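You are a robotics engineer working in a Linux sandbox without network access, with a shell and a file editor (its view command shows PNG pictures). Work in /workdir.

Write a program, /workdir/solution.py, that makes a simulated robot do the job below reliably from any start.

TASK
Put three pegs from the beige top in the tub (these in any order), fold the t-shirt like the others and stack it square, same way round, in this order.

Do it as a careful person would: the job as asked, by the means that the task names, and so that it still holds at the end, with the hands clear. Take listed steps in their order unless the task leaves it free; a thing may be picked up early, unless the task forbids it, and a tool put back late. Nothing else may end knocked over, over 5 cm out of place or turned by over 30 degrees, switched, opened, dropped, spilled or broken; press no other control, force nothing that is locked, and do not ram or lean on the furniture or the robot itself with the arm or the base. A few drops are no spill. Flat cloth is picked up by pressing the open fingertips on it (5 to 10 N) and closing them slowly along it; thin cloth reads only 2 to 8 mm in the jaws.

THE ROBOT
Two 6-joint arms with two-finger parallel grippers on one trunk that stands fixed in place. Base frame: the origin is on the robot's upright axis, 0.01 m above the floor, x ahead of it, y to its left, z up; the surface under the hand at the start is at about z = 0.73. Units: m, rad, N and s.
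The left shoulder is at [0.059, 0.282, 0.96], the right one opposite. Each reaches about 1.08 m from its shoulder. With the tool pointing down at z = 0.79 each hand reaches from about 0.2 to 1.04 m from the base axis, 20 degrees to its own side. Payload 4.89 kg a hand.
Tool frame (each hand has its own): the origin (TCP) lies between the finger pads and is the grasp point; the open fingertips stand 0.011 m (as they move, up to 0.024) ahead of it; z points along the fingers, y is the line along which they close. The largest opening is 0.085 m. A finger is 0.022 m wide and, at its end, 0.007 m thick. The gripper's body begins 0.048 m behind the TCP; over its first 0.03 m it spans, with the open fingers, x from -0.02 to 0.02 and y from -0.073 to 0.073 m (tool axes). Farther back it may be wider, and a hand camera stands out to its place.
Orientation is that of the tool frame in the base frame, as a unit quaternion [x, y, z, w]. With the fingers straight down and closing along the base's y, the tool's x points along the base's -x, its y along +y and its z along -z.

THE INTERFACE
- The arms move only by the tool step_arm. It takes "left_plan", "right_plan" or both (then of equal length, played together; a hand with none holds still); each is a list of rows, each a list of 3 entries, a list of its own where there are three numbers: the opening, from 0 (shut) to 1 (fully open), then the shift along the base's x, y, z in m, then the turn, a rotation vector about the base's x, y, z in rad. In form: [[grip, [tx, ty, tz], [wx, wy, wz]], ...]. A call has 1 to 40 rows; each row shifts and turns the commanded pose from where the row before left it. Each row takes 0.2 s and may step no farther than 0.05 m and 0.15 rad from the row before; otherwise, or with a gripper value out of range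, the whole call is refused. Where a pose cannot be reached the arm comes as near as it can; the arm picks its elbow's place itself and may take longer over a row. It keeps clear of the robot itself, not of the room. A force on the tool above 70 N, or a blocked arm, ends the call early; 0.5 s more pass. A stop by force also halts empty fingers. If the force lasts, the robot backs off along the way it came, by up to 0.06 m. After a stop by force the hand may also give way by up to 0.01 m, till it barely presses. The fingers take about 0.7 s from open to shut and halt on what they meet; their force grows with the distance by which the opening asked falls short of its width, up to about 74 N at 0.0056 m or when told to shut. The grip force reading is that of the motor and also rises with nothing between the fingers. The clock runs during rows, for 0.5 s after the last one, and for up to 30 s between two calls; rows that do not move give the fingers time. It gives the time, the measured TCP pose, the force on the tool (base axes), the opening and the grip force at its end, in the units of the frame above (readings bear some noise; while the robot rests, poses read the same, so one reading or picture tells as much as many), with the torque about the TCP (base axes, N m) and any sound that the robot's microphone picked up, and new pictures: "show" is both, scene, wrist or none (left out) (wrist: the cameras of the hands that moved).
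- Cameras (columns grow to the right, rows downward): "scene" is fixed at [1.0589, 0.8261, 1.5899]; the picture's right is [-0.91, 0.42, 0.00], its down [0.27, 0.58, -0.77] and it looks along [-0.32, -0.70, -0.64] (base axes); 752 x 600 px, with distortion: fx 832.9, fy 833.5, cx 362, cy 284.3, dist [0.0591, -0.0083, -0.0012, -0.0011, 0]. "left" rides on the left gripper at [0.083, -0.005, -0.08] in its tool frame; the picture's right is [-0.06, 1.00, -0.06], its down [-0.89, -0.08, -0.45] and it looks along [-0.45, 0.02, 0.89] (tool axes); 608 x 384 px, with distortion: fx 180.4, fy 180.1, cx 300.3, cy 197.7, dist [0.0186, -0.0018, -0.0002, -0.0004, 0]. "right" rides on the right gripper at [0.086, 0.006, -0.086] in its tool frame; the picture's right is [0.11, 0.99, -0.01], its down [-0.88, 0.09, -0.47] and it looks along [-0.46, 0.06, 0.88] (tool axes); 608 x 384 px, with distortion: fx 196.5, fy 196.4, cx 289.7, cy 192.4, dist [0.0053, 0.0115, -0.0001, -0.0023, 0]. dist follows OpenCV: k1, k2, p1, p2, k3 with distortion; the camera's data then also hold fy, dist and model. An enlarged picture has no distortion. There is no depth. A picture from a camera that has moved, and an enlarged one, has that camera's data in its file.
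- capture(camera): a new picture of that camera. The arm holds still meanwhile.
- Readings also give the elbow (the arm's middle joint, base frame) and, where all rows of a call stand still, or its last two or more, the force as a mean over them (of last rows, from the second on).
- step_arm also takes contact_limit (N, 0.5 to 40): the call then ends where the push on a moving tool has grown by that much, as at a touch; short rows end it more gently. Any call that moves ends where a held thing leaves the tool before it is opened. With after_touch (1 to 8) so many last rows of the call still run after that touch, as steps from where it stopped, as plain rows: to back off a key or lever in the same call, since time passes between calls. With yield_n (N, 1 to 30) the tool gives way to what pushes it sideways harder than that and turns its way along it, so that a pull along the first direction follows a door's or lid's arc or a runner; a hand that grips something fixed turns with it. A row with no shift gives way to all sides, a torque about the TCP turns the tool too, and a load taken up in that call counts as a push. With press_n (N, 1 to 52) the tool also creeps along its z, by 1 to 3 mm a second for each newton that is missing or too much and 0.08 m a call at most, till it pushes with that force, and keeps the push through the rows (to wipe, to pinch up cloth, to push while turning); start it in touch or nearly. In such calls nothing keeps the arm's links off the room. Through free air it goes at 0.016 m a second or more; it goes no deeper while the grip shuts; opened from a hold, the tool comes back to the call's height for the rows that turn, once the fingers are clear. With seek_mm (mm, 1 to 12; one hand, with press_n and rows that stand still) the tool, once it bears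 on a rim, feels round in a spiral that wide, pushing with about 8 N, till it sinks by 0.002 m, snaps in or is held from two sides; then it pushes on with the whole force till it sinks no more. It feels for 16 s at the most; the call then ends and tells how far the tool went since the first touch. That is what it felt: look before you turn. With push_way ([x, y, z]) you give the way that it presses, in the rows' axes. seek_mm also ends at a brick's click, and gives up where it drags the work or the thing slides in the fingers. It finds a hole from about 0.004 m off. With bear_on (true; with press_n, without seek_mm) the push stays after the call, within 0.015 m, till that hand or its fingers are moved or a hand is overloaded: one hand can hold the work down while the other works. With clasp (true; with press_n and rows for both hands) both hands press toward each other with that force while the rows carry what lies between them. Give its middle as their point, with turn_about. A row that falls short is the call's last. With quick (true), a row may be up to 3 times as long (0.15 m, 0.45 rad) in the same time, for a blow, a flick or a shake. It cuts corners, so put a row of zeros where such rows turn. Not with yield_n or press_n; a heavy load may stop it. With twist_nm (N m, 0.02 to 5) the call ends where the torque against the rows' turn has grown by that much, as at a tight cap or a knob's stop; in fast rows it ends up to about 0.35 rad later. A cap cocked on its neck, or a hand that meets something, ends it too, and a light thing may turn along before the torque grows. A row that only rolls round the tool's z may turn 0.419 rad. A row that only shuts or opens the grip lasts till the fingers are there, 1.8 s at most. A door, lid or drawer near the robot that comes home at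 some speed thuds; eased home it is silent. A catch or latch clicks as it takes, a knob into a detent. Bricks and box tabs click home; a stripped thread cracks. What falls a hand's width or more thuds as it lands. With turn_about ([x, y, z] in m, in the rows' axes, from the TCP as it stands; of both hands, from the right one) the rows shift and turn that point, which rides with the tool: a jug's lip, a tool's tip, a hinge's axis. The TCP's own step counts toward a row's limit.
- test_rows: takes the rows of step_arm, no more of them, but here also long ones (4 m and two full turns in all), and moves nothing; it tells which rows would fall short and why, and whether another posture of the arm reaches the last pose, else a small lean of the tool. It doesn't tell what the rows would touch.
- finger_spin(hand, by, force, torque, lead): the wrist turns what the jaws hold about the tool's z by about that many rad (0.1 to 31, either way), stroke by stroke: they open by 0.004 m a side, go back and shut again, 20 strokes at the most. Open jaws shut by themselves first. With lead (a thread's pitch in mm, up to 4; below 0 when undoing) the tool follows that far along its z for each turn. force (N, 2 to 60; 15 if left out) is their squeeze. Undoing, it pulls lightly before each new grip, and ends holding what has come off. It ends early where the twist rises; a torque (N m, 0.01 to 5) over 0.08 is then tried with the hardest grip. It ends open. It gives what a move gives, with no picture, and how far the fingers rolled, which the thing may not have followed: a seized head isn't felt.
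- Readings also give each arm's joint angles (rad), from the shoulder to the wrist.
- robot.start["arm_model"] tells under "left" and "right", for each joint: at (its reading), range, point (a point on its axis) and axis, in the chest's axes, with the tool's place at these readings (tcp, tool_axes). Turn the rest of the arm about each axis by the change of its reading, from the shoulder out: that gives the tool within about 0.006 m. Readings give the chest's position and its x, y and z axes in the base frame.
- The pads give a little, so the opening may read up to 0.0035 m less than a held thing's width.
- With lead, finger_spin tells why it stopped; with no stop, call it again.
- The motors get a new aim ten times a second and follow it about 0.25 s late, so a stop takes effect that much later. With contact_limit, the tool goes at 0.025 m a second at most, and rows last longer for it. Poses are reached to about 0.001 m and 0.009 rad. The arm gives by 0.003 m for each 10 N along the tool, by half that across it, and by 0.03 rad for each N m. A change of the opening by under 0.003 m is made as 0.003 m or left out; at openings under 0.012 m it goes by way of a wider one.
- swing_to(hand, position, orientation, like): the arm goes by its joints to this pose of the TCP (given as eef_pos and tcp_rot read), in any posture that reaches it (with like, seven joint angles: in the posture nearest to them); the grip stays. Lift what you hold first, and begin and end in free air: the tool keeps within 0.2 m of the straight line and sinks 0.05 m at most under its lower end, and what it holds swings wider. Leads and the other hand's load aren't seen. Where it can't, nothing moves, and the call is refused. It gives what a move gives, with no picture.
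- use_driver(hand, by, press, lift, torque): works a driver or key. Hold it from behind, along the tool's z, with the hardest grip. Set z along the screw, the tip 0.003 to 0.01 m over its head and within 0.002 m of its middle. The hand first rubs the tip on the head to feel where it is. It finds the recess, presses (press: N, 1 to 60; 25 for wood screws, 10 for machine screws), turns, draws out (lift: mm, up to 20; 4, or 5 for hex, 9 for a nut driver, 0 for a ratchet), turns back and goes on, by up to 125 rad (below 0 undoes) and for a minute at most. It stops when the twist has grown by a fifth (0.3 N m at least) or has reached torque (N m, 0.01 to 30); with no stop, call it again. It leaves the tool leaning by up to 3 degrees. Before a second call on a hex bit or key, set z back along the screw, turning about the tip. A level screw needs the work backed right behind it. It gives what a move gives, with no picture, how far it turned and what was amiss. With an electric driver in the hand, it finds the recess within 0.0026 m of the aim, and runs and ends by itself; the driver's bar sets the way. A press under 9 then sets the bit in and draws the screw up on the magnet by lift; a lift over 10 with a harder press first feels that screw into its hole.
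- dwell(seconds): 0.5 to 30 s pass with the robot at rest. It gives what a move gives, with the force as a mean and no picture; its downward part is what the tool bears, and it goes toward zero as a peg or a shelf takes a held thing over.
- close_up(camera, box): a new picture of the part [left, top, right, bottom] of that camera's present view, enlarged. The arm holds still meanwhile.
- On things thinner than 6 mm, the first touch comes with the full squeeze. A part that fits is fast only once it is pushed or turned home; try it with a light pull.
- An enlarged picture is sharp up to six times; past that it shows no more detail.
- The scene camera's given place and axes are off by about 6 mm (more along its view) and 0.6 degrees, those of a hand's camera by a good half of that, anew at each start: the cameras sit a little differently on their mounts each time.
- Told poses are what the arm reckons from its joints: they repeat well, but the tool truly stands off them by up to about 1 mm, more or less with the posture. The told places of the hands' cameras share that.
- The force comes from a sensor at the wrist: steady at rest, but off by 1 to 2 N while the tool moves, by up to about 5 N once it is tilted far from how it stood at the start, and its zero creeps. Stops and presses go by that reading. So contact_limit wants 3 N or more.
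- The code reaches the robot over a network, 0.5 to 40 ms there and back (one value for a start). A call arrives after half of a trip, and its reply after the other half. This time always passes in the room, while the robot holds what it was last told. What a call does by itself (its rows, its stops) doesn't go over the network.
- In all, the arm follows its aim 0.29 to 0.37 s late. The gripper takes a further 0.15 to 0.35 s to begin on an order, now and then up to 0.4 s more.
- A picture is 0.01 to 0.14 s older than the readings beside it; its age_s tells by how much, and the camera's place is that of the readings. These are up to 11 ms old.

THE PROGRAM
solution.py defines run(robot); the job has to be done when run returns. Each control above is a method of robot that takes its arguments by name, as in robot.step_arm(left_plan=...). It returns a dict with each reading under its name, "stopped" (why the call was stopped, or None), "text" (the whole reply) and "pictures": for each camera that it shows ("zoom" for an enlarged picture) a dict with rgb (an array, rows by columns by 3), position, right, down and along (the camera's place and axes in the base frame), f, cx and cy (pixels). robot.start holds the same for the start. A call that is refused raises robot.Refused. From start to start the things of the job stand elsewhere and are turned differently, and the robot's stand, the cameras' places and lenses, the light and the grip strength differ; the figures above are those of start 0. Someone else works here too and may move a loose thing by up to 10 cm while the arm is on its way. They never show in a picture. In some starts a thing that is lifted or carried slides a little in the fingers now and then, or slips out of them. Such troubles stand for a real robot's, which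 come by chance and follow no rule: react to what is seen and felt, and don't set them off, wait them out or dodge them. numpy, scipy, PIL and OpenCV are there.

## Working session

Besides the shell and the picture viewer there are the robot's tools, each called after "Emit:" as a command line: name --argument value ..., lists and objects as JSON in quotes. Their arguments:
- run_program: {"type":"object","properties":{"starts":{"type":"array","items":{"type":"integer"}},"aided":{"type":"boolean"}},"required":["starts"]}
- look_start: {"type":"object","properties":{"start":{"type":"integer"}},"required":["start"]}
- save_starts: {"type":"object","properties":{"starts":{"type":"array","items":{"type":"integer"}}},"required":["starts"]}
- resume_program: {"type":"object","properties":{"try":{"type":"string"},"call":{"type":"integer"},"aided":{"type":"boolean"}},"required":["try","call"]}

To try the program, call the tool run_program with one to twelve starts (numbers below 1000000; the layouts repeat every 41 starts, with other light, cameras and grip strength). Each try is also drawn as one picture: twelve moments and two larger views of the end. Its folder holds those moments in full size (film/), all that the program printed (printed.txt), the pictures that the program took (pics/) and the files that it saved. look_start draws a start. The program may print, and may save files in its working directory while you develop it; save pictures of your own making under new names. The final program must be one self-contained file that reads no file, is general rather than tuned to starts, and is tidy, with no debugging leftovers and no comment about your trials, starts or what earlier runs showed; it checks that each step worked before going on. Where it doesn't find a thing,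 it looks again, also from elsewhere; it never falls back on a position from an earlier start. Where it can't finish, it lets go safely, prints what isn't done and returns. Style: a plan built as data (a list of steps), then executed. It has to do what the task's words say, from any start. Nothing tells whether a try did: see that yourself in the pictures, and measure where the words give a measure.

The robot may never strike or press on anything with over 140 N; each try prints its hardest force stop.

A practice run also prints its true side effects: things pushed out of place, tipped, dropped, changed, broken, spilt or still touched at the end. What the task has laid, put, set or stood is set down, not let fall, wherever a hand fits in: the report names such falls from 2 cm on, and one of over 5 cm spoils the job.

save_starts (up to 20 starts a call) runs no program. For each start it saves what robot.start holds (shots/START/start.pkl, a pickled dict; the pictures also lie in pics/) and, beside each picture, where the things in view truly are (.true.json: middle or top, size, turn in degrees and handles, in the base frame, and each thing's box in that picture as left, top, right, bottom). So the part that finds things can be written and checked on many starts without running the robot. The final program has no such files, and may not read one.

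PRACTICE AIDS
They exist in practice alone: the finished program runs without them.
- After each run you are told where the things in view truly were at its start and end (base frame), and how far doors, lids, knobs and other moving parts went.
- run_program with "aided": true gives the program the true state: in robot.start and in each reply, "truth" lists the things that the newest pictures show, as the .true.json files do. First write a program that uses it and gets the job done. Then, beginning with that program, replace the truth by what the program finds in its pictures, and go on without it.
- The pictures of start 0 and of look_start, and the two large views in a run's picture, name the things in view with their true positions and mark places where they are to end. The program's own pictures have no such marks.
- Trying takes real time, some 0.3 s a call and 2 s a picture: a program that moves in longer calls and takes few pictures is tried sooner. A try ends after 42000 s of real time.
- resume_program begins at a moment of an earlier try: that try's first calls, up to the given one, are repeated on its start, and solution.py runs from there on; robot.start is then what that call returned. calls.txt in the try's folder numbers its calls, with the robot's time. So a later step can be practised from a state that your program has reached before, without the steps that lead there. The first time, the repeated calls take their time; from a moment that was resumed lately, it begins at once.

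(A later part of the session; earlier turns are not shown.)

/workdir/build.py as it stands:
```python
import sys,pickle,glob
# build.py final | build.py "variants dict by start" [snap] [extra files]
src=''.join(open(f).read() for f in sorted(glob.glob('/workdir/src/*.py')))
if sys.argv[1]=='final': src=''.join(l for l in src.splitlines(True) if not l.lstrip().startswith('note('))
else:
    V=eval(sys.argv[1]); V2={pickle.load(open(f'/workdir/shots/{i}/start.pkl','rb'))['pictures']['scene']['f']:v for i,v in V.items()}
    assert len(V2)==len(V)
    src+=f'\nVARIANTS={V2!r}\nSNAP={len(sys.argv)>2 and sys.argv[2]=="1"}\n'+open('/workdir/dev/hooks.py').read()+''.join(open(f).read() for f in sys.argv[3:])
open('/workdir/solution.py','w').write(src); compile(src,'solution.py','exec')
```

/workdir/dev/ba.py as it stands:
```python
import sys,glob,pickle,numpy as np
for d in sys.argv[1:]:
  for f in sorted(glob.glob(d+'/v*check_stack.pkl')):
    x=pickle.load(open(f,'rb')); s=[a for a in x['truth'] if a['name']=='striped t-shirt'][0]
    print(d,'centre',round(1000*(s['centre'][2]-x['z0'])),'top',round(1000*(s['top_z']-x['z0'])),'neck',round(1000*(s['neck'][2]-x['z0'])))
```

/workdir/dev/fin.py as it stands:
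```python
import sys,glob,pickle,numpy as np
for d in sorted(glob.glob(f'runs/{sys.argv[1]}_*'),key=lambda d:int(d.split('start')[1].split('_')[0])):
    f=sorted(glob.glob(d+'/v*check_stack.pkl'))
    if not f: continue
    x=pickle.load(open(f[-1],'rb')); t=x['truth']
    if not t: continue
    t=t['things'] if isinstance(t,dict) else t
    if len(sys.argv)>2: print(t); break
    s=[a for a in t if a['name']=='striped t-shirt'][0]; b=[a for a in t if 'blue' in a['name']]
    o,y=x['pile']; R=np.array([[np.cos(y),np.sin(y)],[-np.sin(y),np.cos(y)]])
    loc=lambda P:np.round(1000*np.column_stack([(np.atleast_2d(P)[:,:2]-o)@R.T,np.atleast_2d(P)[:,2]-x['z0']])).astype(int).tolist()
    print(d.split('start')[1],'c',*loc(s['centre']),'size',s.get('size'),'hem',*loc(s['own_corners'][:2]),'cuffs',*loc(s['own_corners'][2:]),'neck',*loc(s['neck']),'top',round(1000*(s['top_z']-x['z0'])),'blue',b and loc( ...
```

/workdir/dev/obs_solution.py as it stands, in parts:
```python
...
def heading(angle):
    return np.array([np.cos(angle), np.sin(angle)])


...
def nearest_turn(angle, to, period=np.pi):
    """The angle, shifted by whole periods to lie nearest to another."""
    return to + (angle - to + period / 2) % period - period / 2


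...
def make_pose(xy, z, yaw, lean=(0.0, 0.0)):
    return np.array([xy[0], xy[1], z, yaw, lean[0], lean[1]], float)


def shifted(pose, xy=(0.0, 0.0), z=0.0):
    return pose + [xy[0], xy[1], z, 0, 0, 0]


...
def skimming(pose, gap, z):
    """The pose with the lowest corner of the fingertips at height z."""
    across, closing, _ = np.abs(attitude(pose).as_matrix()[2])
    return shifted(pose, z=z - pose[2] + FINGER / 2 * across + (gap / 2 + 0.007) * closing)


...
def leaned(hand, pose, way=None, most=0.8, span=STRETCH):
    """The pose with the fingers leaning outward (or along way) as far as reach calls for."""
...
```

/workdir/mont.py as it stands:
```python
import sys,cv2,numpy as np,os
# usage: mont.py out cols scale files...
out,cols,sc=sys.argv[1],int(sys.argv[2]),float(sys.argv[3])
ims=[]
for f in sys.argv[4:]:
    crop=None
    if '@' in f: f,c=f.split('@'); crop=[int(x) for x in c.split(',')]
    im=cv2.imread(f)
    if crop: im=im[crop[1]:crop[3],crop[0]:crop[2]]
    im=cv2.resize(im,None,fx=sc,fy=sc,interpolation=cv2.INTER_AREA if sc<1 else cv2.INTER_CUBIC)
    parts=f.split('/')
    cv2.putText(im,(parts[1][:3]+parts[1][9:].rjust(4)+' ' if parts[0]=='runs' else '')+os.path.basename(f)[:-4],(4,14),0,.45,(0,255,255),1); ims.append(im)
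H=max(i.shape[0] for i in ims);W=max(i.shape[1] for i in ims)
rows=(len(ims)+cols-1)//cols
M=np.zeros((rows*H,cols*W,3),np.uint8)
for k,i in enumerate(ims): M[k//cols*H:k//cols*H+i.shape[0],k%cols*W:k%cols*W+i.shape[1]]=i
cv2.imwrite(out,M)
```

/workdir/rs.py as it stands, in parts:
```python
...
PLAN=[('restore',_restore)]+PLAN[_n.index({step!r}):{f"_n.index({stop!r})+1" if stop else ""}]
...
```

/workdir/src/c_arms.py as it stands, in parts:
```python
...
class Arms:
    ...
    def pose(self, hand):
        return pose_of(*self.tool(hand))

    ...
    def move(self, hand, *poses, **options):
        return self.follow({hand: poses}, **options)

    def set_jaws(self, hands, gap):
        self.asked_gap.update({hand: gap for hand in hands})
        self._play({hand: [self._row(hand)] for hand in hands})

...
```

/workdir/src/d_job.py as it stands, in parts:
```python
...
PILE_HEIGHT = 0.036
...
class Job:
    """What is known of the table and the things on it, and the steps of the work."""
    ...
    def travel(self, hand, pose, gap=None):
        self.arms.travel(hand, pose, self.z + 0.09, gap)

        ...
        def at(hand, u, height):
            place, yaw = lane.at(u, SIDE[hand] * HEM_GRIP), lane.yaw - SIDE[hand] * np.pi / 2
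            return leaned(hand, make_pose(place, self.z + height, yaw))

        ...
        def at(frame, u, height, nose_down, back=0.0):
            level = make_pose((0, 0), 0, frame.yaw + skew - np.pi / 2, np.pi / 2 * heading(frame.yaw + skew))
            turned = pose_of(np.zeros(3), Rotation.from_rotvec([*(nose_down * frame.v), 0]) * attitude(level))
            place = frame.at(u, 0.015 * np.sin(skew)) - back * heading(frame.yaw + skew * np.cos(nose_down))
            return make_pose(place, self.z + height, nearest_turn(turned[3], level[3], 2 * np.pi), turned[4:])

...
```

View /workdir/pics/m0.png

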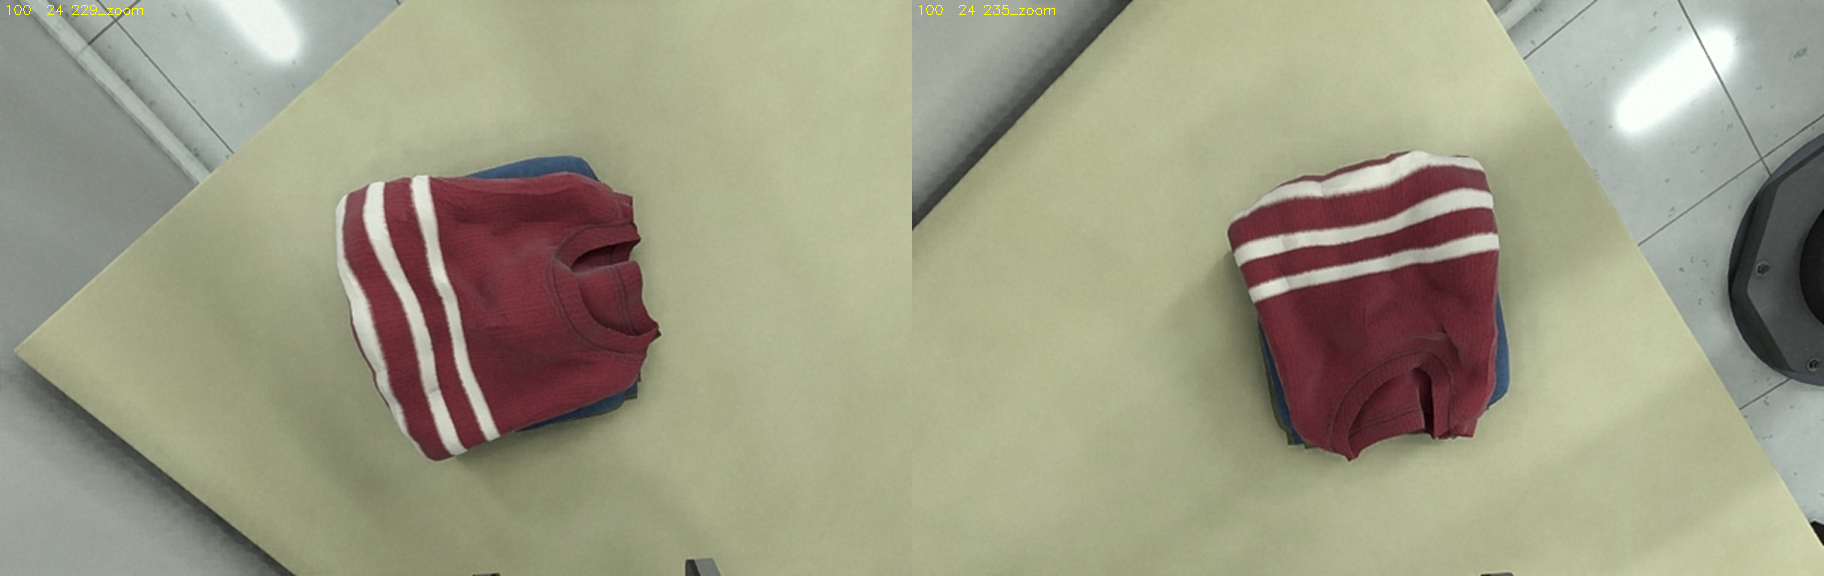

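```bash
cd /workdir && python3 dev/fin.py 099 1 | tr '{' '\n' | grep -E "t-shirt" | cut -c1-700
cat > dev/smooth.py <<'E'

def smooth(self):
    pile = self.pile.frame
    for u, g0, f in SPOTS.pop(0):
        yaw = nearest_turn(pile.yaw, 0)
        over = leaned("right", make_pose(pile.at(u, 0), self.z + PILE_HEIGHT + 0.055, yaw), heading(yaw))
        self.arms.travel("right", over, self.z + 0.09, g0)
        self.arms.move("right", shifted(over, z=-0.06), speed=0.025, contact_limit=f)
        self.arms.move("right", over, speed=0.08)
Job.smooth = smooth
SPOTS = [[(-0.06, 0.07, 4)], [(-0.02, 0.06, 4), (0.025, 0.06, 4)], [(-0.072, 0.085, 8), (-0.072, 0.025, 8)]]
PLAN += [("smooth", Job.smooth), ("check", Job.check_stack)] * len(SPOTS)
E
X=dev/smooth.py python3 rs.py B01 check_stack "{'all':{}}" 0
```

```text
'name': 'striped t-shirt', 'centre': [0.647, -0.656, 0.802], 'corners': [[0.68, -0.567, 0.79], [0.555, -0.628, 0.79], [0.629, -0.759, 0.807], [0.742, -0.7, 0.798]], 'top_z': 0.826, 'own_corners': [[0.699, -0.716, 0.796], [0.663, -0.728, 0.797], [0.622, -0.688, 0.794], [0.617, -0.67, 0.805]], 'lies_open': 0.25, 'neck': [0.69, -0.734, 0.807]}, 
'name': 'folded blue t-shirt', 'centre': [0.653, -0.665, 0.775], 'corners': [[0.667, -0.56, 0.775], [0.566, -0.608, 0.779], [0.608, -0.757, 0.786], [0.744, -0.721, 0.782]], 'top_z': 0.786}, 
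'name': 'folded green t-shirt', 'centre': [0.651, -0.674, 0.756], 'corners': [[0.669, -0.57, 0.759], [0.567, -0.612, 0.76], [0.602, -0.762, 0.766], [0.74, -0.733, 0.763]], 'top_z': 0.766}]
B01_start24 173; 
```

Emit:
resume_program --try "097_start24" --call 188 --aided true

```text
start 24: the program ran to its end; ended at 402 s after 26 calls; force stops 0; side effects: none; picture: runs/101_start24/film.png
truly, at the start (base frame, m): peg middle [0.757, 0.19, 0.744], turned -67.0 degrees; shirt tub top [0.844, 0.218, 0.742], turned -89.0 degrees; peg middle [0.735, 0.288, 0.744], turned -66.0 degrees; peg middle [0.767, 0.096, 0.744], turned -64.0 degrees; striped t-shirt middle [0.861, -0.074, 0.741], its own corners (two of the hem, then the upper outer ends) [[0.66, 0.03, 0.74], [0.702, -0.235, 0.743], [0.98, -0.267, 0.742], [0.915, 0.146, 0.742]], the middle of its top edge [1.02, -0.049, 0.74], 100% lying open; tub middle [0.844, 0.218, 0.754], turned -89.0 degrees; folded blue t-shirt middle [0.833, -0.414, 0.767]; folded green t-shirt middle [0.841, -0.411, 0.748]
truly, at the end (base frame, m): peg middle [0.869, 0.214, 0.748], turned -91.0 degrees; shirt tub top [0.844, 0.218, 0.742], turned -89.0 degrees; peg middle [0.849, 0.216, 0.748], turned -88.0 degrees; peg middle [0.823, 0.215, 0.748], turned -88.0 degrees; striped t-shirt middle [0.829, -0.426, 0.782], its own corners (two of the hem, then the upper outer ends) [[0.833, -0.33, 0.79], [0.895, -0.349, 0.789], [0.853, -0.43, 0.775], [0.862, -0.443, 0.783]], the middle of its top edge [0.854, -0.349, 0.809], 25% lying open
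The shirt is stacked, its edges within 5 mm of the pile's.
The shirt is stacked, its edges within 5 mm of the pile's.
The shirt is stacked, its edges within 3 mm of the pile's.
The shirt is stacked, its edges within 4 mm of the pile's.
```

```bash
cd /workdir; rm -f pics/m0.png; python3 dev/ba.py runs/101_start24; grep -E "smooth|result" runs/101_start24/log.txt | cut -c1-130; python3 mont.py pics/m0.png 2 1.3 $(ls runs/101_start24/pics/*_zoom.png | tail -4)
```

```text
runs/101_start24 centre 54 top 80 neck 74
runs/101_start24 centre 50 top 79 neck 75
runs/101_start24 centre 45 top 71 neck 71
runs/101_start24 centre 44 top 71 neck 71
result [0.167 0.14 ] [-5.  3.  0.  1.] -0.04 pile [0.169 0.152]
[5] smooth t=365.4 w=4 | r [0.8117, -0.4717, 0.853] F[-0.8, 0.2, 0.2] g0.0704 0.1 
[6] smooth t=368.6 w=27 | r [0.8121, -0.4718, 0.7927] F[-0.8, 0.4, 2.1] g0.0704 0.4 
[7] smooth t=369.9 w=39 | r [0.8115, -0.4712, 0.8511] F[-0.6, 0.3, -0.2] g0.0704 0.2 
result [0.168 0.138] [-5.  3. -3.  1.] -0.03 pile [0.169 0.152]
[10] smooth t=373.4 w=42 | r [0.8252, -0.4343, 0.8525] F[-0.5, 0.7, 0.2] g0.0603 0.0 
[11] smooth t=376.9 w=78 | r [0.8263, -0.4344, 0.7967] F[-0.7, 0.5, 2.6] g0.0603 0.3 stopped in row 13 (right hand): the force on 
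[12] smooth t=378.3 w=90 | r [0.8251, -0.4344, 0.8519] F[-0.9, 0.2, -0.3] g0.0603 0.1 
[13] smooth t=379.3 w=91 | r [0.8414, -0.392, 0.8521] F[-0.7, 0.3, 0.0] g0.0603 0.1 
[14] smooth t=382.5 w=113 | r [0.8417, -0.3919, 0.7939] F[-0.8, 0.7, 2.8] g0.0603 0.2 
[15] smooth t=383.9 w=123 | r [0.8413, -0.392, 0.8509] F[-0.5, -0.1, -0.2] g0.0603 0.2 
result [0.166 0.135] [-3. -1. -3.  0.] -0.02 pile [0.169 0.152]
[18] smooth t=387.4 w=126 | r [0.8081, -0.4828, 0.852] F[-0.7, 0.1, 0.7] g0.0853 0.1 
[19] smooth t=390.4 w=136 | r [0.8079, -0.4827, 0.7923] F[-0.4, 0.2, 0.5] g0.0853 0.3 
[20] smooth t=391.8 w=143 | r [0.8075, -0.4826, 0.8523] F[-0.6, 0.2, 0.0] g0.0853 0.1 
[21] smooth t=393.1 w=144 | r [0.8074, -0.4828, 0.8523] F[-0.6, 0.1, -0.2] g0.0256 0.1 
[22] smooth t=396.4 w=165 | r [0.8078, -0.483, 0.7928] F[-0.4, 0.2, 2.0] g0.0252 0.2 
[23] smooth t=397.8 w=177 | r [0.8073, -0.483, 0.8516] F[-0.3, 0.1, 0.1] g0.0252 0.2 
result [0.163 0.134] [-4. -1. -4. -1.] -0.02 pile [0.169 0.152]
```

View /workdir/pics/m0.png

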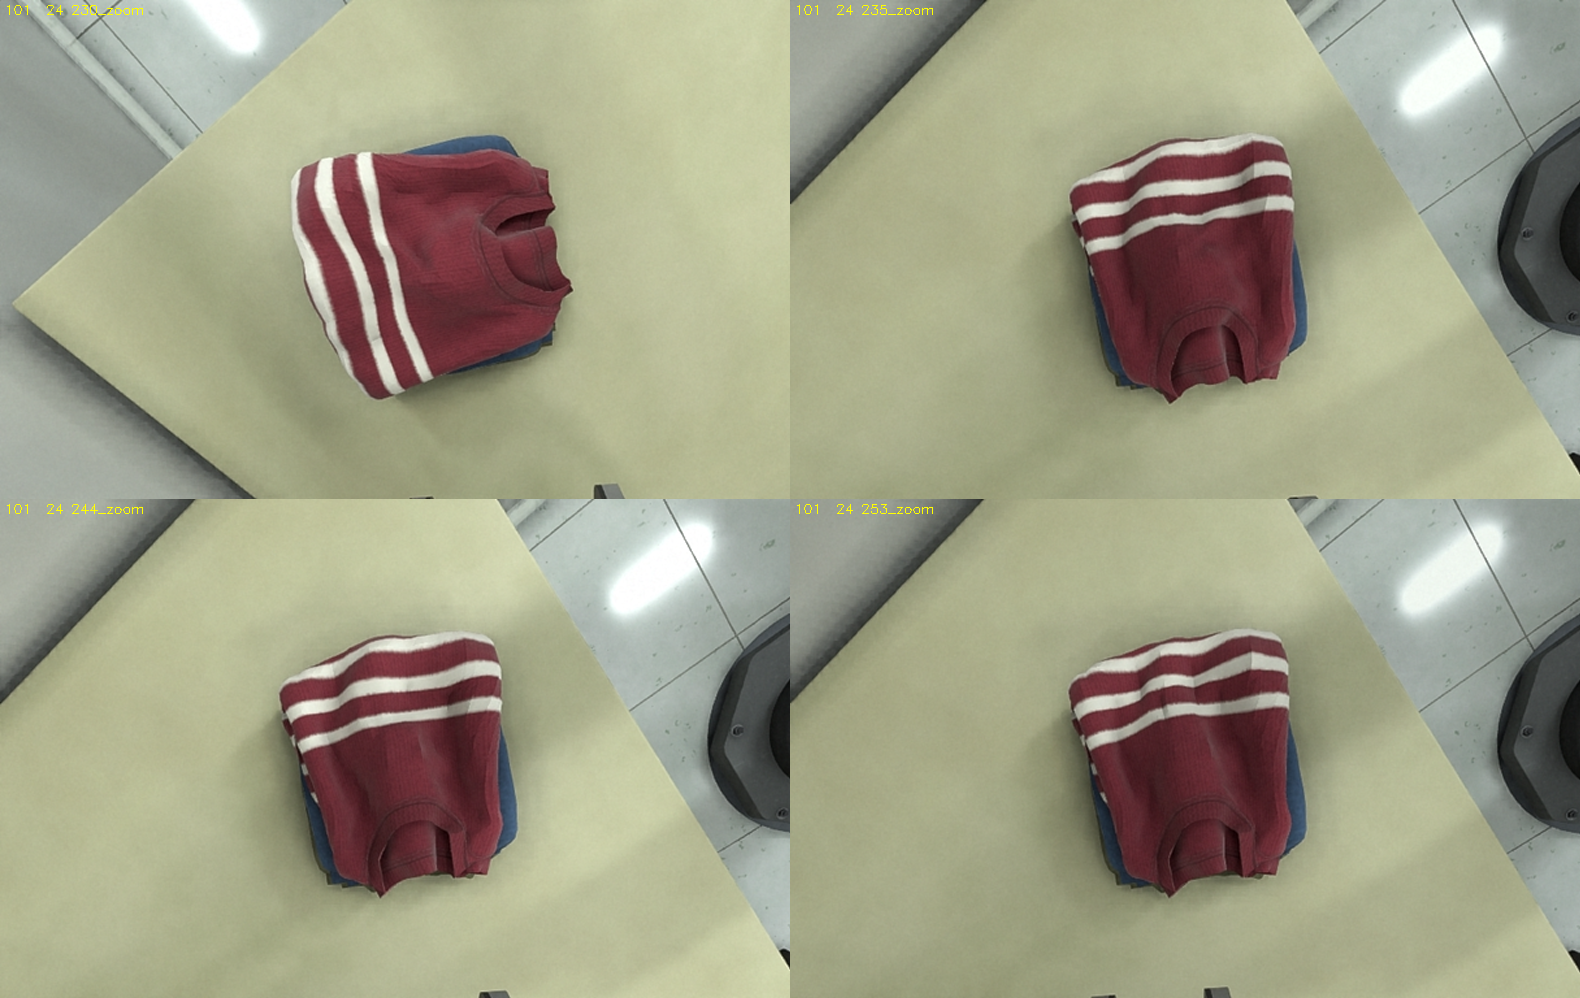

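```bash
cd /workdir && cat > dev/smooth.py <<'E'

def smooth(self):
    pile = self.pile.frame
    back = self.arms.pose("right")
    for u, g0, g1, h in SPOTS.pop(0):
        yaw = nearest_turn(pile.yaw, 0)
        over = leaned("right", make_pose(pile.at(u, 0), self.z + PILE_HEIGHT + 0.06, yaw), heading(yaw))
        self.arms.travel("right", over, self.z + 0.09, g0)
        self.arms.move("right", skimming(over, g0, self.z + PILE_HEIGHT + h), speed=0.05)
        self.arms.set_jaws(["right"], g1)
        self.arms.move("right", over, speed=0.08)
    self.arms.move("right", back)
Job.smooth = smooth
SPOTS = [[(-0.05, 0.015, 0.075, 0.02), (-0.015, 0.015, 0.075, 0.02), (0.02, 0.015, 0.075, 0.02)]]
PLAN += [("smooth", Job.smooth), ("check", Job.check_stack)] * len(SPOTS)
E
rm -f runs/B01_*; for s in 26 64 68; do ln -s /workdir/runs/099_start$s runs/B01_start$s; done; X=dev/smooth.py python3 rs.py B01 check_stack "{'all':{}}" 0
```

```text
B01_start26 204; B01_start64 196; B01_start68 172; 
```

Emit:
resume_program --try "099_start26" --call 204 --aided true

```text
start 26: the program ran to its end; ended at 473 s after 20 calls; force stops 0; side effects: none; picture: runs/102_start26/film.png
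truly, at the start (base frame, m): peg middle [0.74, -0.139, 0.752], turned -126.0 degrees; shirt tub top [0.869, -0.07, 0.751], turned -103.0 degrees; peg middle [0.786, -0.033, 0.752], turned -80.0 degrees; peg middle [0.7, 0.014, 0.752], turned -100.0 degrees; striped t-shirt middle [0.783, -0.347, 0.75], its own corners (two of the hem, then the upper outer ends) [[0.627, -0.193, 0.749], [0.591, -0.46, 0.75], [0.755, -0.447, 0.768], [0.907, -0.161, 0.75]], the middle of its top edge [0.941, -0.38, 0.751], 95% lying open; folded blue t-shirt middle [0.653, -0.666, 0.776]; folded green t-shirt middle [0.651, -0.674, 0.756]
truly, at the end (base frame, m): peg middle [0.894, -0.074, 0.756], turned -103.0 degrees; shirt tub top [0.869, -0.07, 0.751], turned -103.0 degrees; peg middle [0.873, -0.071, 0.756], turned -102.0 degrees; peg middle [0.851, -0.065, 0.756], turned -103.0 degrees; striped t-shirt middle [0.65, -0.654, 0.799], its own corners (two of the hem, then the upper outer ends) [[0.701, -0.714, 0.797], [0.663, -0.727, 0.796], [0.625, -0.685, 0.794], [0.618, -0.667, 0.802]], the middle of its top edge [0.687, -0.733, 0.805], 26% lying open; folded blue t-shirt middle [0.653, -0.665, 0.775]
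The shirt is stacked, its edges within 4 mm of the pile's.
The shirt is stacked, its edges within 9 mm of the pile's.
```

Emit:
resume_program --try "099_start64" --call 196 --aided true

```text
start 64: the program ran to its end; ended at 394 s after 20 calls; force stops 0; side effects: none; picture: runs/103_start64/film.png
truly, at the start (base frame, m): peg middle [0.774, 0.077, 0.74], turned -90.0 degrees; shirt tub top [0.852, 0.157, 0.74], turned -82.0 degrees; peg middle [0.697, 0.192, 0.74], turned -114.0 degrees; peg middle [0.746, 0.216, 0.74], turned -69.0 degrees; striped t-shirt middle [0.844, -0.14, 0.738], its own corners (two of the hem, then the upper outer ends) [[0.652, -0.034, 0.747], [0.678, -0.292, 0.737], [0.954, -0.338, 0.739], [0.906, 0.077, 0.737]], the middle of its top edge [1.004, -0.122, 0.737], 100% lying open; folded blue t-shirt middle [0.751, -0.401, 0.765]; folded green t-shirt middle [0.758, -0.406, 0.745]
truly, at the end (base frame, m): peg middle [0.877, 0.162, 0.745], turned -82.0 degrees; shirt tub top [0.852, 0.157, 0.74], turned -82.0 degrees; peg middle [0.856, 0.159, 0.745], turned -82.0 degrees; peg middle [0.832, 0.155, 0.745], turned -82.0 degrees; striped t-shirt middle [0.748, -0.417, 0.788], its own corners (two of the hem, then the upper outer ends) [[0.819, -0.328, 0.778], [0.818, -0.425, 0.793], [0.788, -0.461, 0.775], [0.76, -0.43, 0.792]], the middle of its top edge [0.826, -0.404, 0.798], 27% lying open; folded blue t-shirt middle [0.75, -0.402, 0.764]; folded green t-shirt middle [0.758, -0.406, 0.745]
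The shirt is stacked, its edges within 4 mm of the pile's.
The shirt is stacked, its edges within 14 mm of the pile's.
```

Emit:
resume_program --try "099_start68" --call 172 --aided true

```text
start 68: the program ran to its end; ended at 370 s after 20 calls; force stops 0; side effects: none; picture: runs/104_start68/film.png
truly, at the start (base frame, m): peg middle [0.758, 0.255, 0.743], turned -106.0 degrees; shirt tub top [0.869, 0.221, 0.743], turned -80.0 degrees; peg middle [0.773, 0.149, 0.743], turned -85.0 degrees; peg middle [0.682, 0.186, 0.743], turned -62.0 degrees; striped t-shirt middle [0.866, -0.079, 0.741], its own corners (two of the hem, then the upper outer ends) [[0.665, 0.026, 0.741], [0.707, -0.24, 0.743], [0.985, -0.272, 0.742], [0.92, 0.141, 0.742]], the middle of its top edge [1.025, -0.054, 0.74], 100% lying open; tub middle [0.869, 0.221, 0.755], turned -80.0 degrees
truly, at the end (base frame, m): peg middle [0.894, 0.224, 0.747], turned -81.0 degrees; shirt tub top [0.869, 0.22, 0.743], turned -80.0 degrees; peg middle [0.873, 0.221, 0.747], turned -80.0 degrees; peg middle [0.848, 0.217, 0.747], turned -80.0 degrees; striped t-shirt middle [0.928, -0.394, 0.789], its own corners (two of the hem, then the upper outer ends) [[1.023, -0.4, 0.786], [0.971, -0.458, 0.788], [0.968, -0.381, 0.783], [0.916, -0.443, 0.792]], the middle of its top edge [1.002, -0.442, 0.78], 29% lying open
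The shirt is stacked, its edges within 10 mm of the pile's.
The shirt is stacked, its edges within 9 mm of the pile's.
```

```bash
cd /workdir && rm -f pics/m0.png; python3 dev/ba.py runs/102_* runs/103_* runs/104_*; grep -hE "result" runs/10[234]_*/log.txt | cut -c1-130; python3 mont.py pics/m0.png 2 1.3 $(for d in runs/10[234]_*; do ls $d/pics/*_zoom.png | tail -2; done)
```

```text
runs/102_start26 centre 55 top 79 neck 60
runs/102_start26 centre 52 top 76 neck 58
runs/103_start64 centre 56 top 80 neck 66
runs/103_start64 centre 53 top 78 neck 63
runs/104_start68 centre 54 top 75 neck 42
runs/104_start68 centre 51 top 70 neck 42
result [0.167 0.139] [ 1. -3. -4. -2.] 0.02 pile [0.169 0.152]
result [0.178 0.144] [ 9. -1. -6.  5.] -0.03 pile [0.169 0.152]
result [0.168 0.138] [ 1. -2. -4. -1.] -0.0 pile [0.169 0.152]
result [0.162 0.149] [-2. -5. 14. -1.] 0.08 pile [0.169 0.152]
result [0.187 0.149] [10.  8. -3.  4.] 0.01 pile [0.169 0.152]
result [0.184 0.15 ] [ 7.  9. -2.  6.] 0.03 pile [0.169 0.152]
```

View /workdir/pics/m0.png

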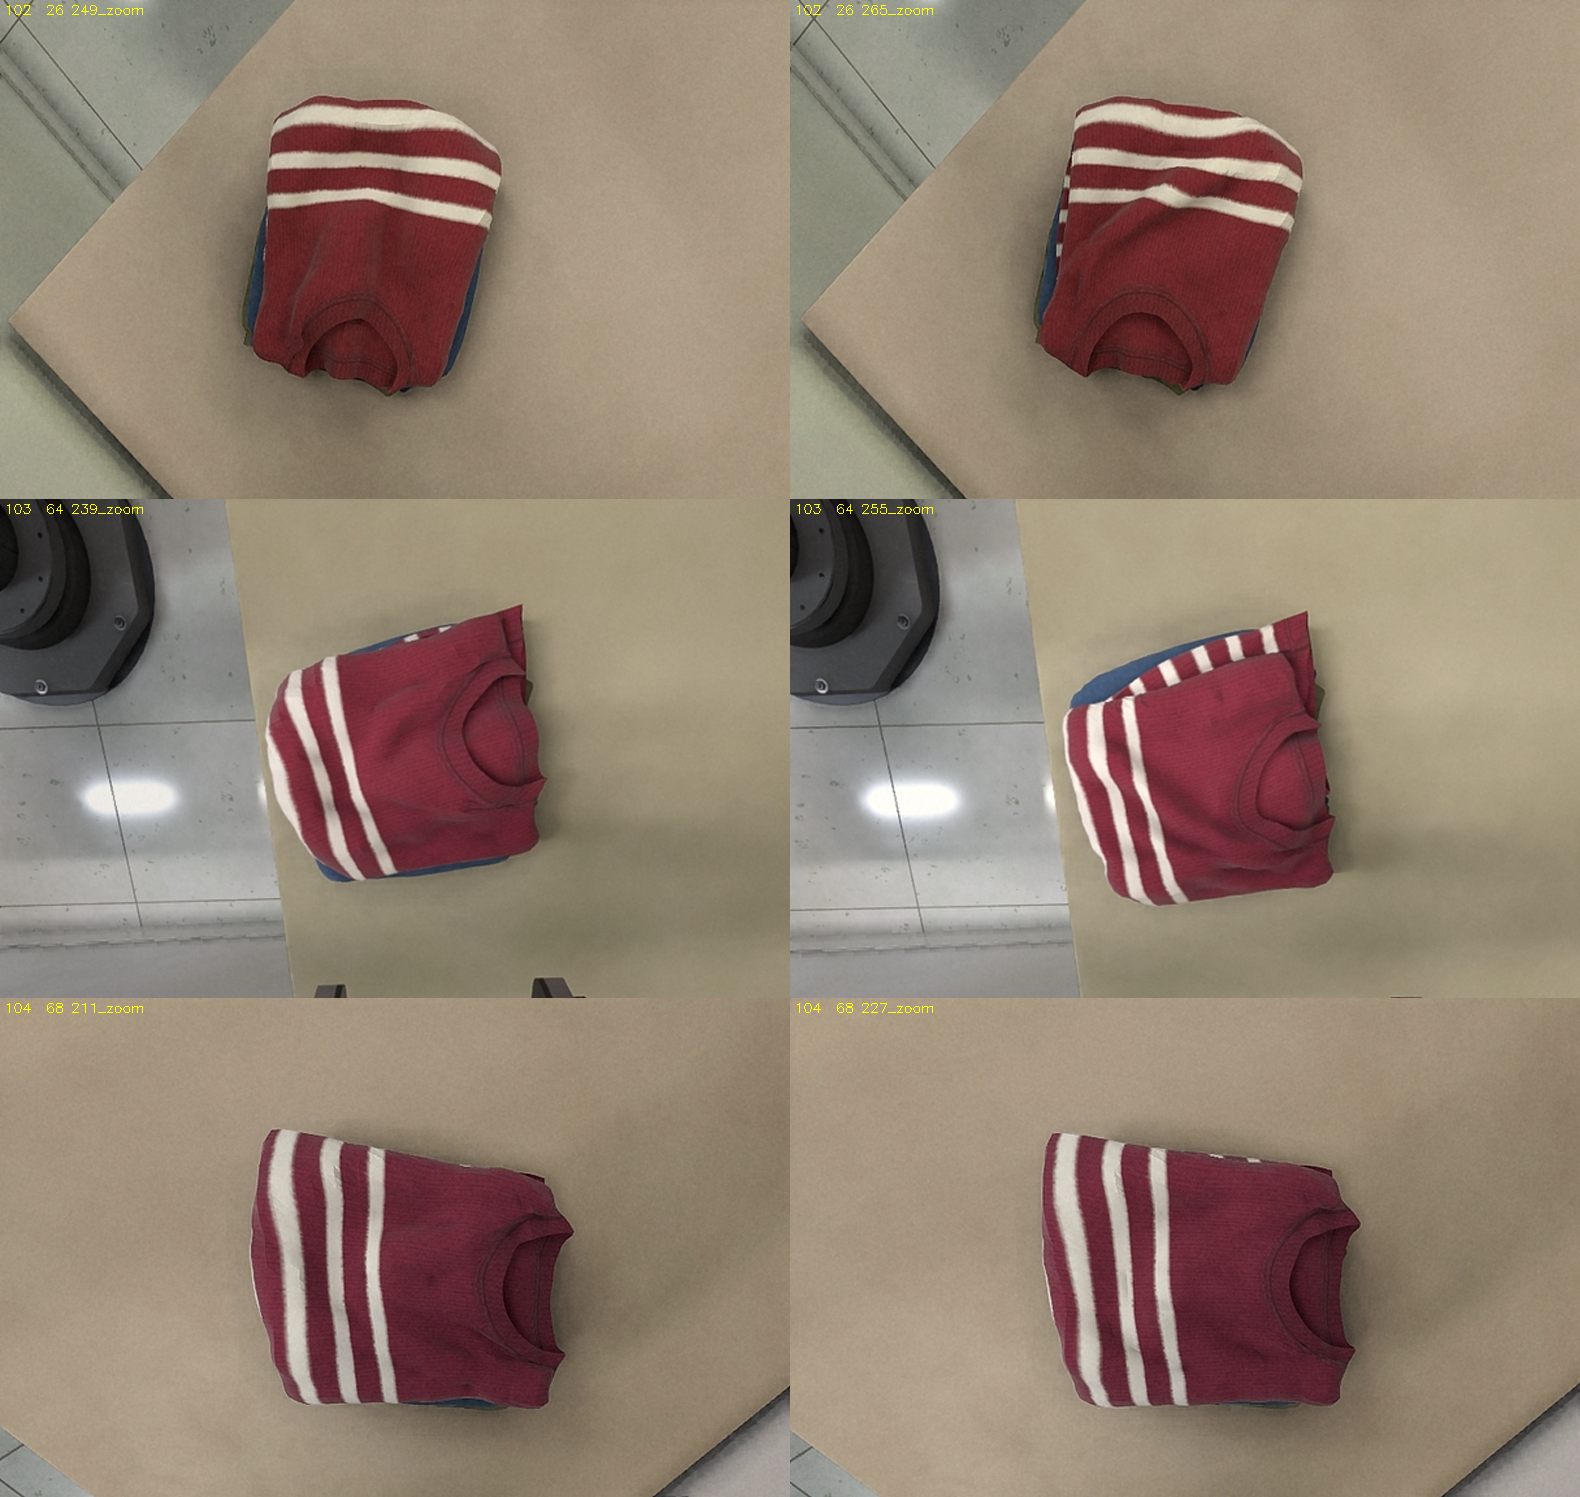

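```bash
cd /workdir && rm -f runs/B01_*; python3 build.py "{}"
```

```text
(no output)
```

Emit:
run_program --starts '[102,103,104,105,106,107,108,109,110,111,166,172]' --aided true

```text
start 102: the program ran to its end; ended at 390 s after 201 calls; force stops 0; side effects: none; picture: runs/105_start102/film.png
truly, at the start (base frame, m): peg middle [0.749, 0.03, 0.744], turned -83.0 degrees; shirt tub top [0.885, 0.038, 0.743], turned -108.0 degrees; peg middle [0.77, -0.079, 0.744], turned -114.0 degrees; peg middle [0.805, 0.114, 0.744], turned -72.0 degrees; striped t-shirt middle [0.844, -0.256, 0.742], its own corners (two of the hem, then the upper outer ends) [[0.67, -0.114, 0.741], [0.658, -0.384, 0.743], [0.93, -0.458, 0.741], [0.951, -0.07, 0.74]], the middle of its top edge [0.996, -0.247, 0.74], 100% lying open; folded blue t-shirt middle [0.684, -0.574, 0.768]; folded green t-shirt middle [0.687, -0.582, 0.748]
truly, at the end (base frame, m): peg middle [0.907, 0.033, 0.748], turned -109.0 degrees; shirt tub top [0.886, 0.038, 0.743], turned -108.0 degrees; peg middle [0.886, 0.035, 0.748], turned -109.0 degrees; peg middle [0.864, 0.043, 0.748], turned -108.0 degrees; striped t-shirt middle [0.681, -0.571, 0.793], its own corners (two of the hem, then the upper outer ends) [[0.756, -0.59, 0.789], [0.746, -0.644, 0.786], [0.638, -0.62, 0.784], [0.662, -0.587, 0.803]], the middle of its top edge [0.753, -0.624, 0.799], 26% lying open; folded blue t-shirt middle [0.684, -0.574, 0.767]; folded green t-shirt middle [0.687, -0.582, 0.748]
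The shirt is stacked, its edges within 8 mm of the pile's.

start 103: the program ran to its end; ended at 399 s after 207 calls; force stops 0; side effects: none; picture: runs/105_start103/film.png
truly, at the start (base frame, m): peg middle [0.754, -0.01, 0.737], turned -71.0 degrees; shirt tub top [0.897, -0.066, 0.736], turned -110.0 degrees; peg middle [0.725, -0.164, 0.737], turned -140.0 degrees; peg middle [0.81, -0.021, 0.737], turned -101.0 degrees; striped t-shirt middle [0.806, -0.36, 0.735], its own corners (two of the hem, then the upper outer ends) [[0.649, -0.198, 0.735], [0.605, -0.463, 0.737], [0.859, -0.581, 0.736], [0.927, -0.168, 0.736]], the middle of its top edge [0.965, -0.386, 0.734], 100% lying open; tub middle [0.897, -0.066, 0.747], turned -110.0 degrees; folded blue t-shirt middle [0.675, -0.68, 0.762]
truly, at the end (base frame, m): peg middle [0.922, -0.073, 0.741], turned -111.0 degrees; shirt tub top [0.897, -0.066, 0.736], turned -110.0 degrees; peg middle [0.901, -0.065, 0.741], turned -110.0 degrees; peg middle [0.879, -0.056, 0.741], turned -110.0 degrees; striped t-shirt middle [0.669, -0.672, 0.787], its own corners (two of the hem, then the upper outer ends) [[0.737, -0.709, 0.789], [0.712, -0.746, 0.784], [0.687, -0.684, 0.776], [0.644, -0.7, 0.797]], the middle of its top edge [0.726, -0.73, 0.788], 26% lying open
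The shirt is stacked, its edges within 3 mm of the pile's.

start 104: the program ran to its end; ended at 363 s after 187 calls; force stops 0; side effects: none; picture: runs/105_start104/film.png
truly, at the start (base frame, m): peg middle [0.812, -0.012, 0.744], turned -78.0 degrees; shirt tub top [0.881, -0.084, 0.744], turned -106.0 degrees; peg middle [0.809, -0.176, 0.744], turned -121.0 degrees; peg middle [0.777, -0.147, 0.744], turned -106.0 degrees; striped t-shirt middle [0.816, -0.361, 0.742], its own corners (two of the hem, then the upper outer ends) [[0.649, -0.205, 0.742], [0.765, -0.377, 0.758], [0.867, -0.583, 0.742], [0.928, -0.17, 0.742]], the middle of its top edge [0.97, -0.387, 0.741], 97% lying open; folded blue t-shirt middle [0.746, -0.686, 0.768]; folded green t-shirt middle [0.747, -0.694, 0.749]
truly, at the end (base frame, m): peg middle [0.912, -0.091, 0.749], turned -106.0 degrees; shirt tub top [0.889, -0.086, 0.744], turned -106.0 degrees; peg middle [0.892, -0.085, 0.749], turned -106.0 degrees; peg middle [0.872, -0.077, 0.749], turned -106.0 degrees; striped t-shirt middle [0.735, -0.674, 0.796], its own corners (two of the hem, then the upper outer ends) [[0.814, -0.707, 0.795], [0.781, -0.754, 0.792], [0.74, -0.692, 0.79], [0.725, -0.7, 0.806]], the middle of its top edge [0.787, -0.733, 0.8], 29% lying open
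The shirt is stacked, its edges within 12 mm of the pile's.

start 105: the program ran to its end; ended at 434 s after 203 calls; force stops 0; side effects: none; picture: runs/105_start105/film.png
truly, at the start (base frame, m): peg middle [0.774, 0.078, 0.74], turned -90.0 degrees; shirt tub top [0.852, 0.157, 0.74], turned -82.0 degrees; peg middle [0.697, 0.192, 0.74], turned -114.0 degrees; peg middle [0.746, 0.216, 0.74], turned -69.0 degrees; striped t-shirt middle [0.844, -0.14, 0.738], its own corners (two of the hem, then the upper outer ends) [[0.652, -0.034, 0.747], [0.678, -0.292, 0.737], [0.955, -0.338, 0.739], [0.906, 0.077, 0.737]], the middle of its top edge [1.004, -0.121, 0.737], 100% lying open; folded blue t-shirt middle [0.751, -0.401, 0.765]; folded green t-shirt middle [0.758, -0.406, 0.745]; tub middle [0.852, 0.157, 0.752], turned -82.0 degrees
truly, at the end (base frame, m): peg middle [0.88, 0.158, 0.745], turned -82.0 degrees; shirt tub top [0.852, 0.157, 0.74], turned -82.0 degrees; peg middle [0.856, 0.155, 0.745], turned -82.0 degrees; peg middle [0.834, 0.149, 0.745], turned -82.0 degrees; striped t-shirt middle [0.737, -0.404, 0.79], its own corners (two of the hem, then the upper outer ends) [[0.816, -0.386, 0.79], [0.801, -0.427, 0.791], [0.761, -0.444, 0.783], [0.715, -0.407, 0.788]], the middle of its top edge [0.822, -0.387, 0.801], 24% lying open; folded blue t-shirt middle [0.751, -0.401, 0.764]; folded green t-shirt middle [0.758, -0.406, 0.745]
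The shirt is stacked, its edges within 5 mm of the pile's.

start 106: the program ran to its end; ended at 345 s after 181 calls; force stops 0; side effects: none; picture: runs/105_start106/film.png
truly, at the start (base frame, m): peg middle [0.757, 0.19, 0.744], turned -67.0 degrees; shirt tub top [0.844, 0.218, 0.742], turned -89.0 degrees; peg middle [0.735, 0.288, 0.744], turned -66.0 degrees; peg middle [0.767, 0.096, 0.744], turned -64.0 degrees; striped t-shirt middle [0.861, -0.074, 0.741], its own corners (two of the hem, then the upper outer ends) [[0.66, 0.03, 0.74], [0.702, -0.235, 0.743], [0.98, -0.267, 0.742], [0.915, 0.146, 0.742]], the middle of its top edge [1.02, -0.049, 0.74], 100% lying open; tub middle [0.844, 0.218, 0.754], turned -89.0 degrees
truly, at the end (base frame, m): peg middle [0.87, 0.216, 0.748], turned -90.0 degrees; shirt tub top [0.844, 0.218, 0.742], turned -89.0 degrees; peg middle [0.85, 0.218, 0.748], turned -91.0 degrees; peg middle [0.825, 0.216, 0.748], turned -90.0 degrees; striped t-shirt middle [0.831, -0.417, 0.792], its own corners (two of the hem, then the upper outer ends) [[0.824, -0.313, 0.789], [0.877, -0.36, 0.787], [0.79, -0.385, 0.786], [0.864, -0.425, 0.792]], the middle of its top edge [0.861, -0.346, 0.781], 24% lying open
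The shirt is stacked, its edges within 9 mm of the pile's.

start 107: the program ran to its end; ended at 392 s after 201 calls; force stops 0; side effects: none; picture: runs/105_start107/film.png
truly, at the start (base frame, m): peg middle [0.771, -0.028, 0.742], turned -111.0 degrees; shirt tub top [0.858, -0.068, 0.741], turned -103.0 degrees; peg middle [0.735, -0.129, 0.742], turned -120.0 degrees; peg middle [0.779, -0.164, 0.742], turned -97.0 degrees; striped t-shirt middle [0.786, -0.345, 0.74], its own corners (two of the hem, then the upper outer ends) [[0.749, -0.295, 0.752], [0.58, -0.441, 0.743], [0.835, -0.562, 0.74], [0.901, -0.15, 0.739]], the middle of its top edge [0.94, -0.368, 0.739], 97% lying open; folded blue t-shirt middle [0.72, -0.658, 0.766]; folded green t-shirt middle [0.726, -0.663, 0.746]
truly, at the end (base frame, m): peg middle [0.885, -0.072, 0.746], turned -103.0 degrees; shirt tub top [0.858, -0.068, 0.741], turned -103.0 degrees; peg middle [0.863, -0.067, 0.746], turned -102.0 degrees; peg middle [0.838, -0.061, 0.746], turned -102.0 degrees; striped t-shirt middle [0.711, -0.659, 0.791], its own corners (two of the hem, then the upper outer ends) [[0.769, -0.643, 0.789], [0.773, -0.675, 0.798], [0.706, -0.7, 0.784], [0.726, -0.702, 0.798]], the middle of its top edge [0.794, -0.657, 0.778], 26% lying open
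The shirt is stacked, its edges within 8 mm of the pile's.

start 108: the program ran to its end; ended at 347 s after 178 calls; force stops 0; side effects: none; picture: runs/105_start108/film.png
truly, at the start (base frame, m): peg middle [0.74, -0.139, 0.752], turned -126.0 degrees; shirt tub top [0.869, -0.07, 0.751], turned -103.0 degrees; peg middle [0.786, -0.033, 0.752], turned -80.0 degrees; peg middle [0.7, 0.014, 0.752], turned -100.0 degrees; striped t-shirt middle [0.783, -0.347, 0.75], its own corners (two of the hem, then the upper outer ends) [[0.627, -0.193, 0.749], [0.591, -0.46, 0.75], [0.755, -0.447, 0.768], [0.907, -0.161, 0.75]], the middle of its top edge [0.941, -0.38, 0.751], 95% lying open; folded blue t-shirt middle [0.653, -0.666, 0.776]
truly, at the end (base frame, m): peg middle [0.895, -0.073, 0.756], turned -103.0 degrees; shirt tub top [0.869, -0.07, 0.751], turned -103.0 degrees; peg middle [0.875, -0.069, 0.756], turned -103.0 degrees; peg middle [0.852, -0.062, 0.756], turned -104.0 degrees; striped t-shirt middle [0.65, -0.655, 0.804], its own corners (two of the hem, then the upper outer ends) [[0.709, -0.716, 0.801], [0.67, -0.743, 0.801], [0.666, -0.656, 0.805], [0.624, -0.673, 0.806]], the middle of its top edge [0.679, -0.731, 0.824], 27% lying open; folded blue t-shirt middle [0.653, -0.665, 0.775]
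The shirt is stacked, its edges within 4 mm of the pile's.

start 109: the program ran to its end; ended at 322 s after 166 calls; force stops 0; side effects: none; picture: runs/105_start109/film.png
truly, at the start (base frame, m): peg middle [0.758, 0.255, 0.743], turned -106.0 degrees; shirt tub top [0.869, 0.221, 0.743], turned -80.0 degrees; peg middle [0.773, 0.149, 0.743], turned -85.0 degrees; peg middle [0.682, 0.186, 0.743], turned -62.0 degrees; striped t-shirt middle [0.866, -0.079, 0.741], its own corners (two of the hem, then the upper outer ends) [[0.665, 0.026, 0.741], [0.707, -0.24, 0.743], [0.985, -0.272, 0.742], [0.92, 0.141, 0.742]], the middle of its top edge [1.025, -0.054, 0.74], 100% lying open
truly, at the end (base frame, m): peg middle [0.895, 0.22, 0.747], turned -81.0 degrees; shirt tub top [0.869, 0.221, 0.743], turned -80.0 degrees; peg middle [0.873, 0.215, 0.747], turned -81.0 degrees; peg middle [0.85, 0.213, 0.747], turned -80.0 degrees; striped t-shirt middle [0.923, -0.395, 0.792], its own corners (two of the hem, then the upper outer ends) [[0.981, -0.42, 0.798], [0.982, -0.448, 0.792], [0.955, -0.412, 0.792], [0.904, -0.426, 0.79]], the middle of its top edge [0.993, -0.446, 0.791], 28% lying open
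The shirt is stacked, its edges within 13 mm of the pile's.

start 110: the program ran to its end; ended at 374 s after 188 calls; force stops 0; side effects: none; picture: runs/105_start110/film.png
truly, at the start (base frame, m): peg middle [0.781, 0.063, 0.745], turned -139.0 degrees; shirt tub top [0.868, 0.169, 0.745], turned -89.0 degrees; peg middle [0.778, 0.201, 0.745], turned -73.0 degrees; peg middle [0.7, 0.201, 0.745], turned -125.0 degrees; striped t-shirt middle [0.855, -0.108, 0.745], its own corners (two of the hem, then the upper outer ends) [[0.664, -0.008, 0.743], [0.696, -0.275, 0.747], [0.87, -0.129, 0.763], [0.924, 0.096, 0.744]], the middle of its top edge [1.019, -0.104, 0.742], 91% lying open; folded blue t-shirt middle [0.852, -0.42, 0.77]; folded green t-shirt middle [0.859, -0.424, 0.75]
truly, at the end (base frame, m): peg middle [0.894, 0.169, 0.75], turned -90.0 degrees; shirt tub top [0.867, 0.169, 0.745], turned -89.0 degrees; peg middle [0.873, 0.169, 0.75], turned -90.0 degrees; peg middle [0.848, 0.171, 0.75], turned -90.0 degrees; striped t-shirt middle [0.838, -0.423, 0.794], its own corners (two of the hem, then the upper outer ends) [[0.909, -0.393, 0.787], [0.92, -0.419, 0.798], [0.849, -0.491, 0.787], [0.842, -0.451, 0.802]], the middle of its top edge [0.918, -0.408, 0.805], 25% lying open
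The shirt is stacked, its edges within 7 mm of the pile's.

start 111: the program ran to its end; ended at 393 s after 200 calls; force stops 0; side effects: none; picture: runs/105_start111/film.png
truly, at the start (base frame, m): peg middle [0.669, 0.288, 0.751], turned -49.0 degrees; shirt tub top [0.835, 0.269, 0.749], turned -77.0 degrees; peg middle [0.701, 0.318, 0.751], turned -67.0 degrees; peg middle [0.744, 0.233, 0.751], turned -101.0 degrees; striped t-shirt middle [0.854, -0.032, 0.748], its own corners (two of the hem, then the upper outer ends) [[0.766, 0.03, 0.762], [0.697, -0.194, 0.75], [0.978, -0.22, 0.748], [0.894, 0.189, 0.747]], the middle of its top edge [1.009, 0.0, 0.747], 100% lying open
truly, at the end (base frame, m): peg middle [0.858, 0.273, 0.755], turned -78.0 degrees; shirt tub top [0.835, 0.269, 0.749], turned -77.0 degrees; peg middle [0.838, 0.269, 0.755], turned -77.0 degrees; peg middle [0.815, 0.263, 0.755], turned -77.0 degrees; striped t-shirt middle [0.79, -0.376, 0.801], its own corners (two of the hem, then the upper outer ends) [[0.809, -0.302, 0.802], [0.861, -0.328, 0.797], [0.785, -0.346, 0.796], [0.82, -0.4, 0.801]], the middle of its top edge [0.843, -0.306, 0.799], 27% lying open; folded blue t-shirt middle [0.798, -0.373, 0.774]
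The shirt is stacked, its edges within 11 mm of the pile's.

start 166: the program ran to its end; ended at 405 s after 198 calls; force stops 0; side effects: none; picture: runs/105_start166/film.png
truly, at the start (base frame, m): peg middle [0.736, 0.294, 0.745], turned -74.0 degrees; shirt tub top [0.849, 0.237, 0.744], turned -73.0 degrees; peg middle [0.755, 0.113, 0.745], turned -112.0 degrees; peg middle [0.692, 0.266, 0.745], turned -59.0 degrees; striped t-shirt middle [0.856, -0.065, 0.742], its own corners (two of the hem, then the upper outer ends) [[0.652, 0.033, 0.742], [0.703, -0.231, 0.745], [0.982, -0.253, 0.743], [0.902, 0.157, 0.743]], the middle of its top edge [1.014, -0.034, 0.742], 100% lying open; folded blue t-shirt middle [0.807, -0.353, 0.769]; tub middle [0.849, 0.237, 0.756], turned -73.0 degrees; folded green t-shirt middle [0.813, -0.359, 0.75]
truly, at the end (base frame, m): peg middle [0.875, 0.244, 0.749], turned -74.0 degrees; shirt tub top [0.849, 0.237, 0.744], turned -73.0 degrees; peg middle [0.855, 0.235, 0.749], turned -73.0 degrees; peg middle [0.83, 0.229, 0.749], turned -73.0 degrees; striped t-shirt middle [0.801, -0.352, 0.793], its own corners (two of the hem, then the upper outer ends) [[0.873, -0.332, 0.789], [0.886, -0.393, 0.792], [0.834, -0.374, 0.787], [0.811, -0.365, 0.797]], the middle of its top edge [0.881, -0.354, 0.795], 25% lying open; folded blue t-shirt middle [0.806, -0.353, 0.768]
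The shirt is stacked, its edges within 5 mm of the pile's.

start 172: the program ran to its end; ended at 172 s after 109 calls; force stops 0; side effects: none; picture: runs/105_start172/film.png
truly, at the start (base frame, m): peg middle [0.672, 0.221, 0.755], turned -74.0 degrees; shirt tub top [0.817, 0.378, 0.754], turned -71.0 degrees; peg middle [0.714, 0.409, 0.755], turned -82.0 degrees; peg middle [0.744, 0.278, 0.755], turned -116.0 degrees; striped t-shirt middle [0.88, 0.078, 0.753], its own corners (two of the hem, then the upper outer ends) [[0.667, 0.154, 0.751], [0.749, -0.103, 0.754], [1.03, -0.089, 0.752], [0.866, 0.228, 0.779]], the middle of its top edge [1.031, 0.133, 0.751], 100% lying open; tub middle [0.817, 0.378, 0.766], turned -71.0 degrees
truly, at the end (base frame, m): peg middle [0.818, 0.376, 0.759], turned -71.0 degrees; shirt tub top [0.817, 0.378, 0.754], turned -71.0 degrees; peg middle [0.714, 0.409, 0.755], turned -82.0 degrees; peg middle [0.744, 0.278, 0.755], turned -116.0 degrees; striped t-shirt middle [0.88, 0.078, 0.753], its own corners (two of the hem, then the upper outer ends) [[0.667, 0.154, 0.751], [0.749, -0.103, 0.754], [1.03, -0.089, 0.752], [0.866, 0.228, 0.779]], the middle of its top edge [1.031, 0.133, 0.751], 100% lying open
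Stopped: not all three pegs are in the tub. Not done: put the three pegs in the tub; open out the shirt's hem; open out its cuffs; turn the shirt face down; lay it clear for folding; spread its sleeves; fold its sides in; fold the collar over to the hem; stack the shirt on the pile; make sure that it lies square.
```

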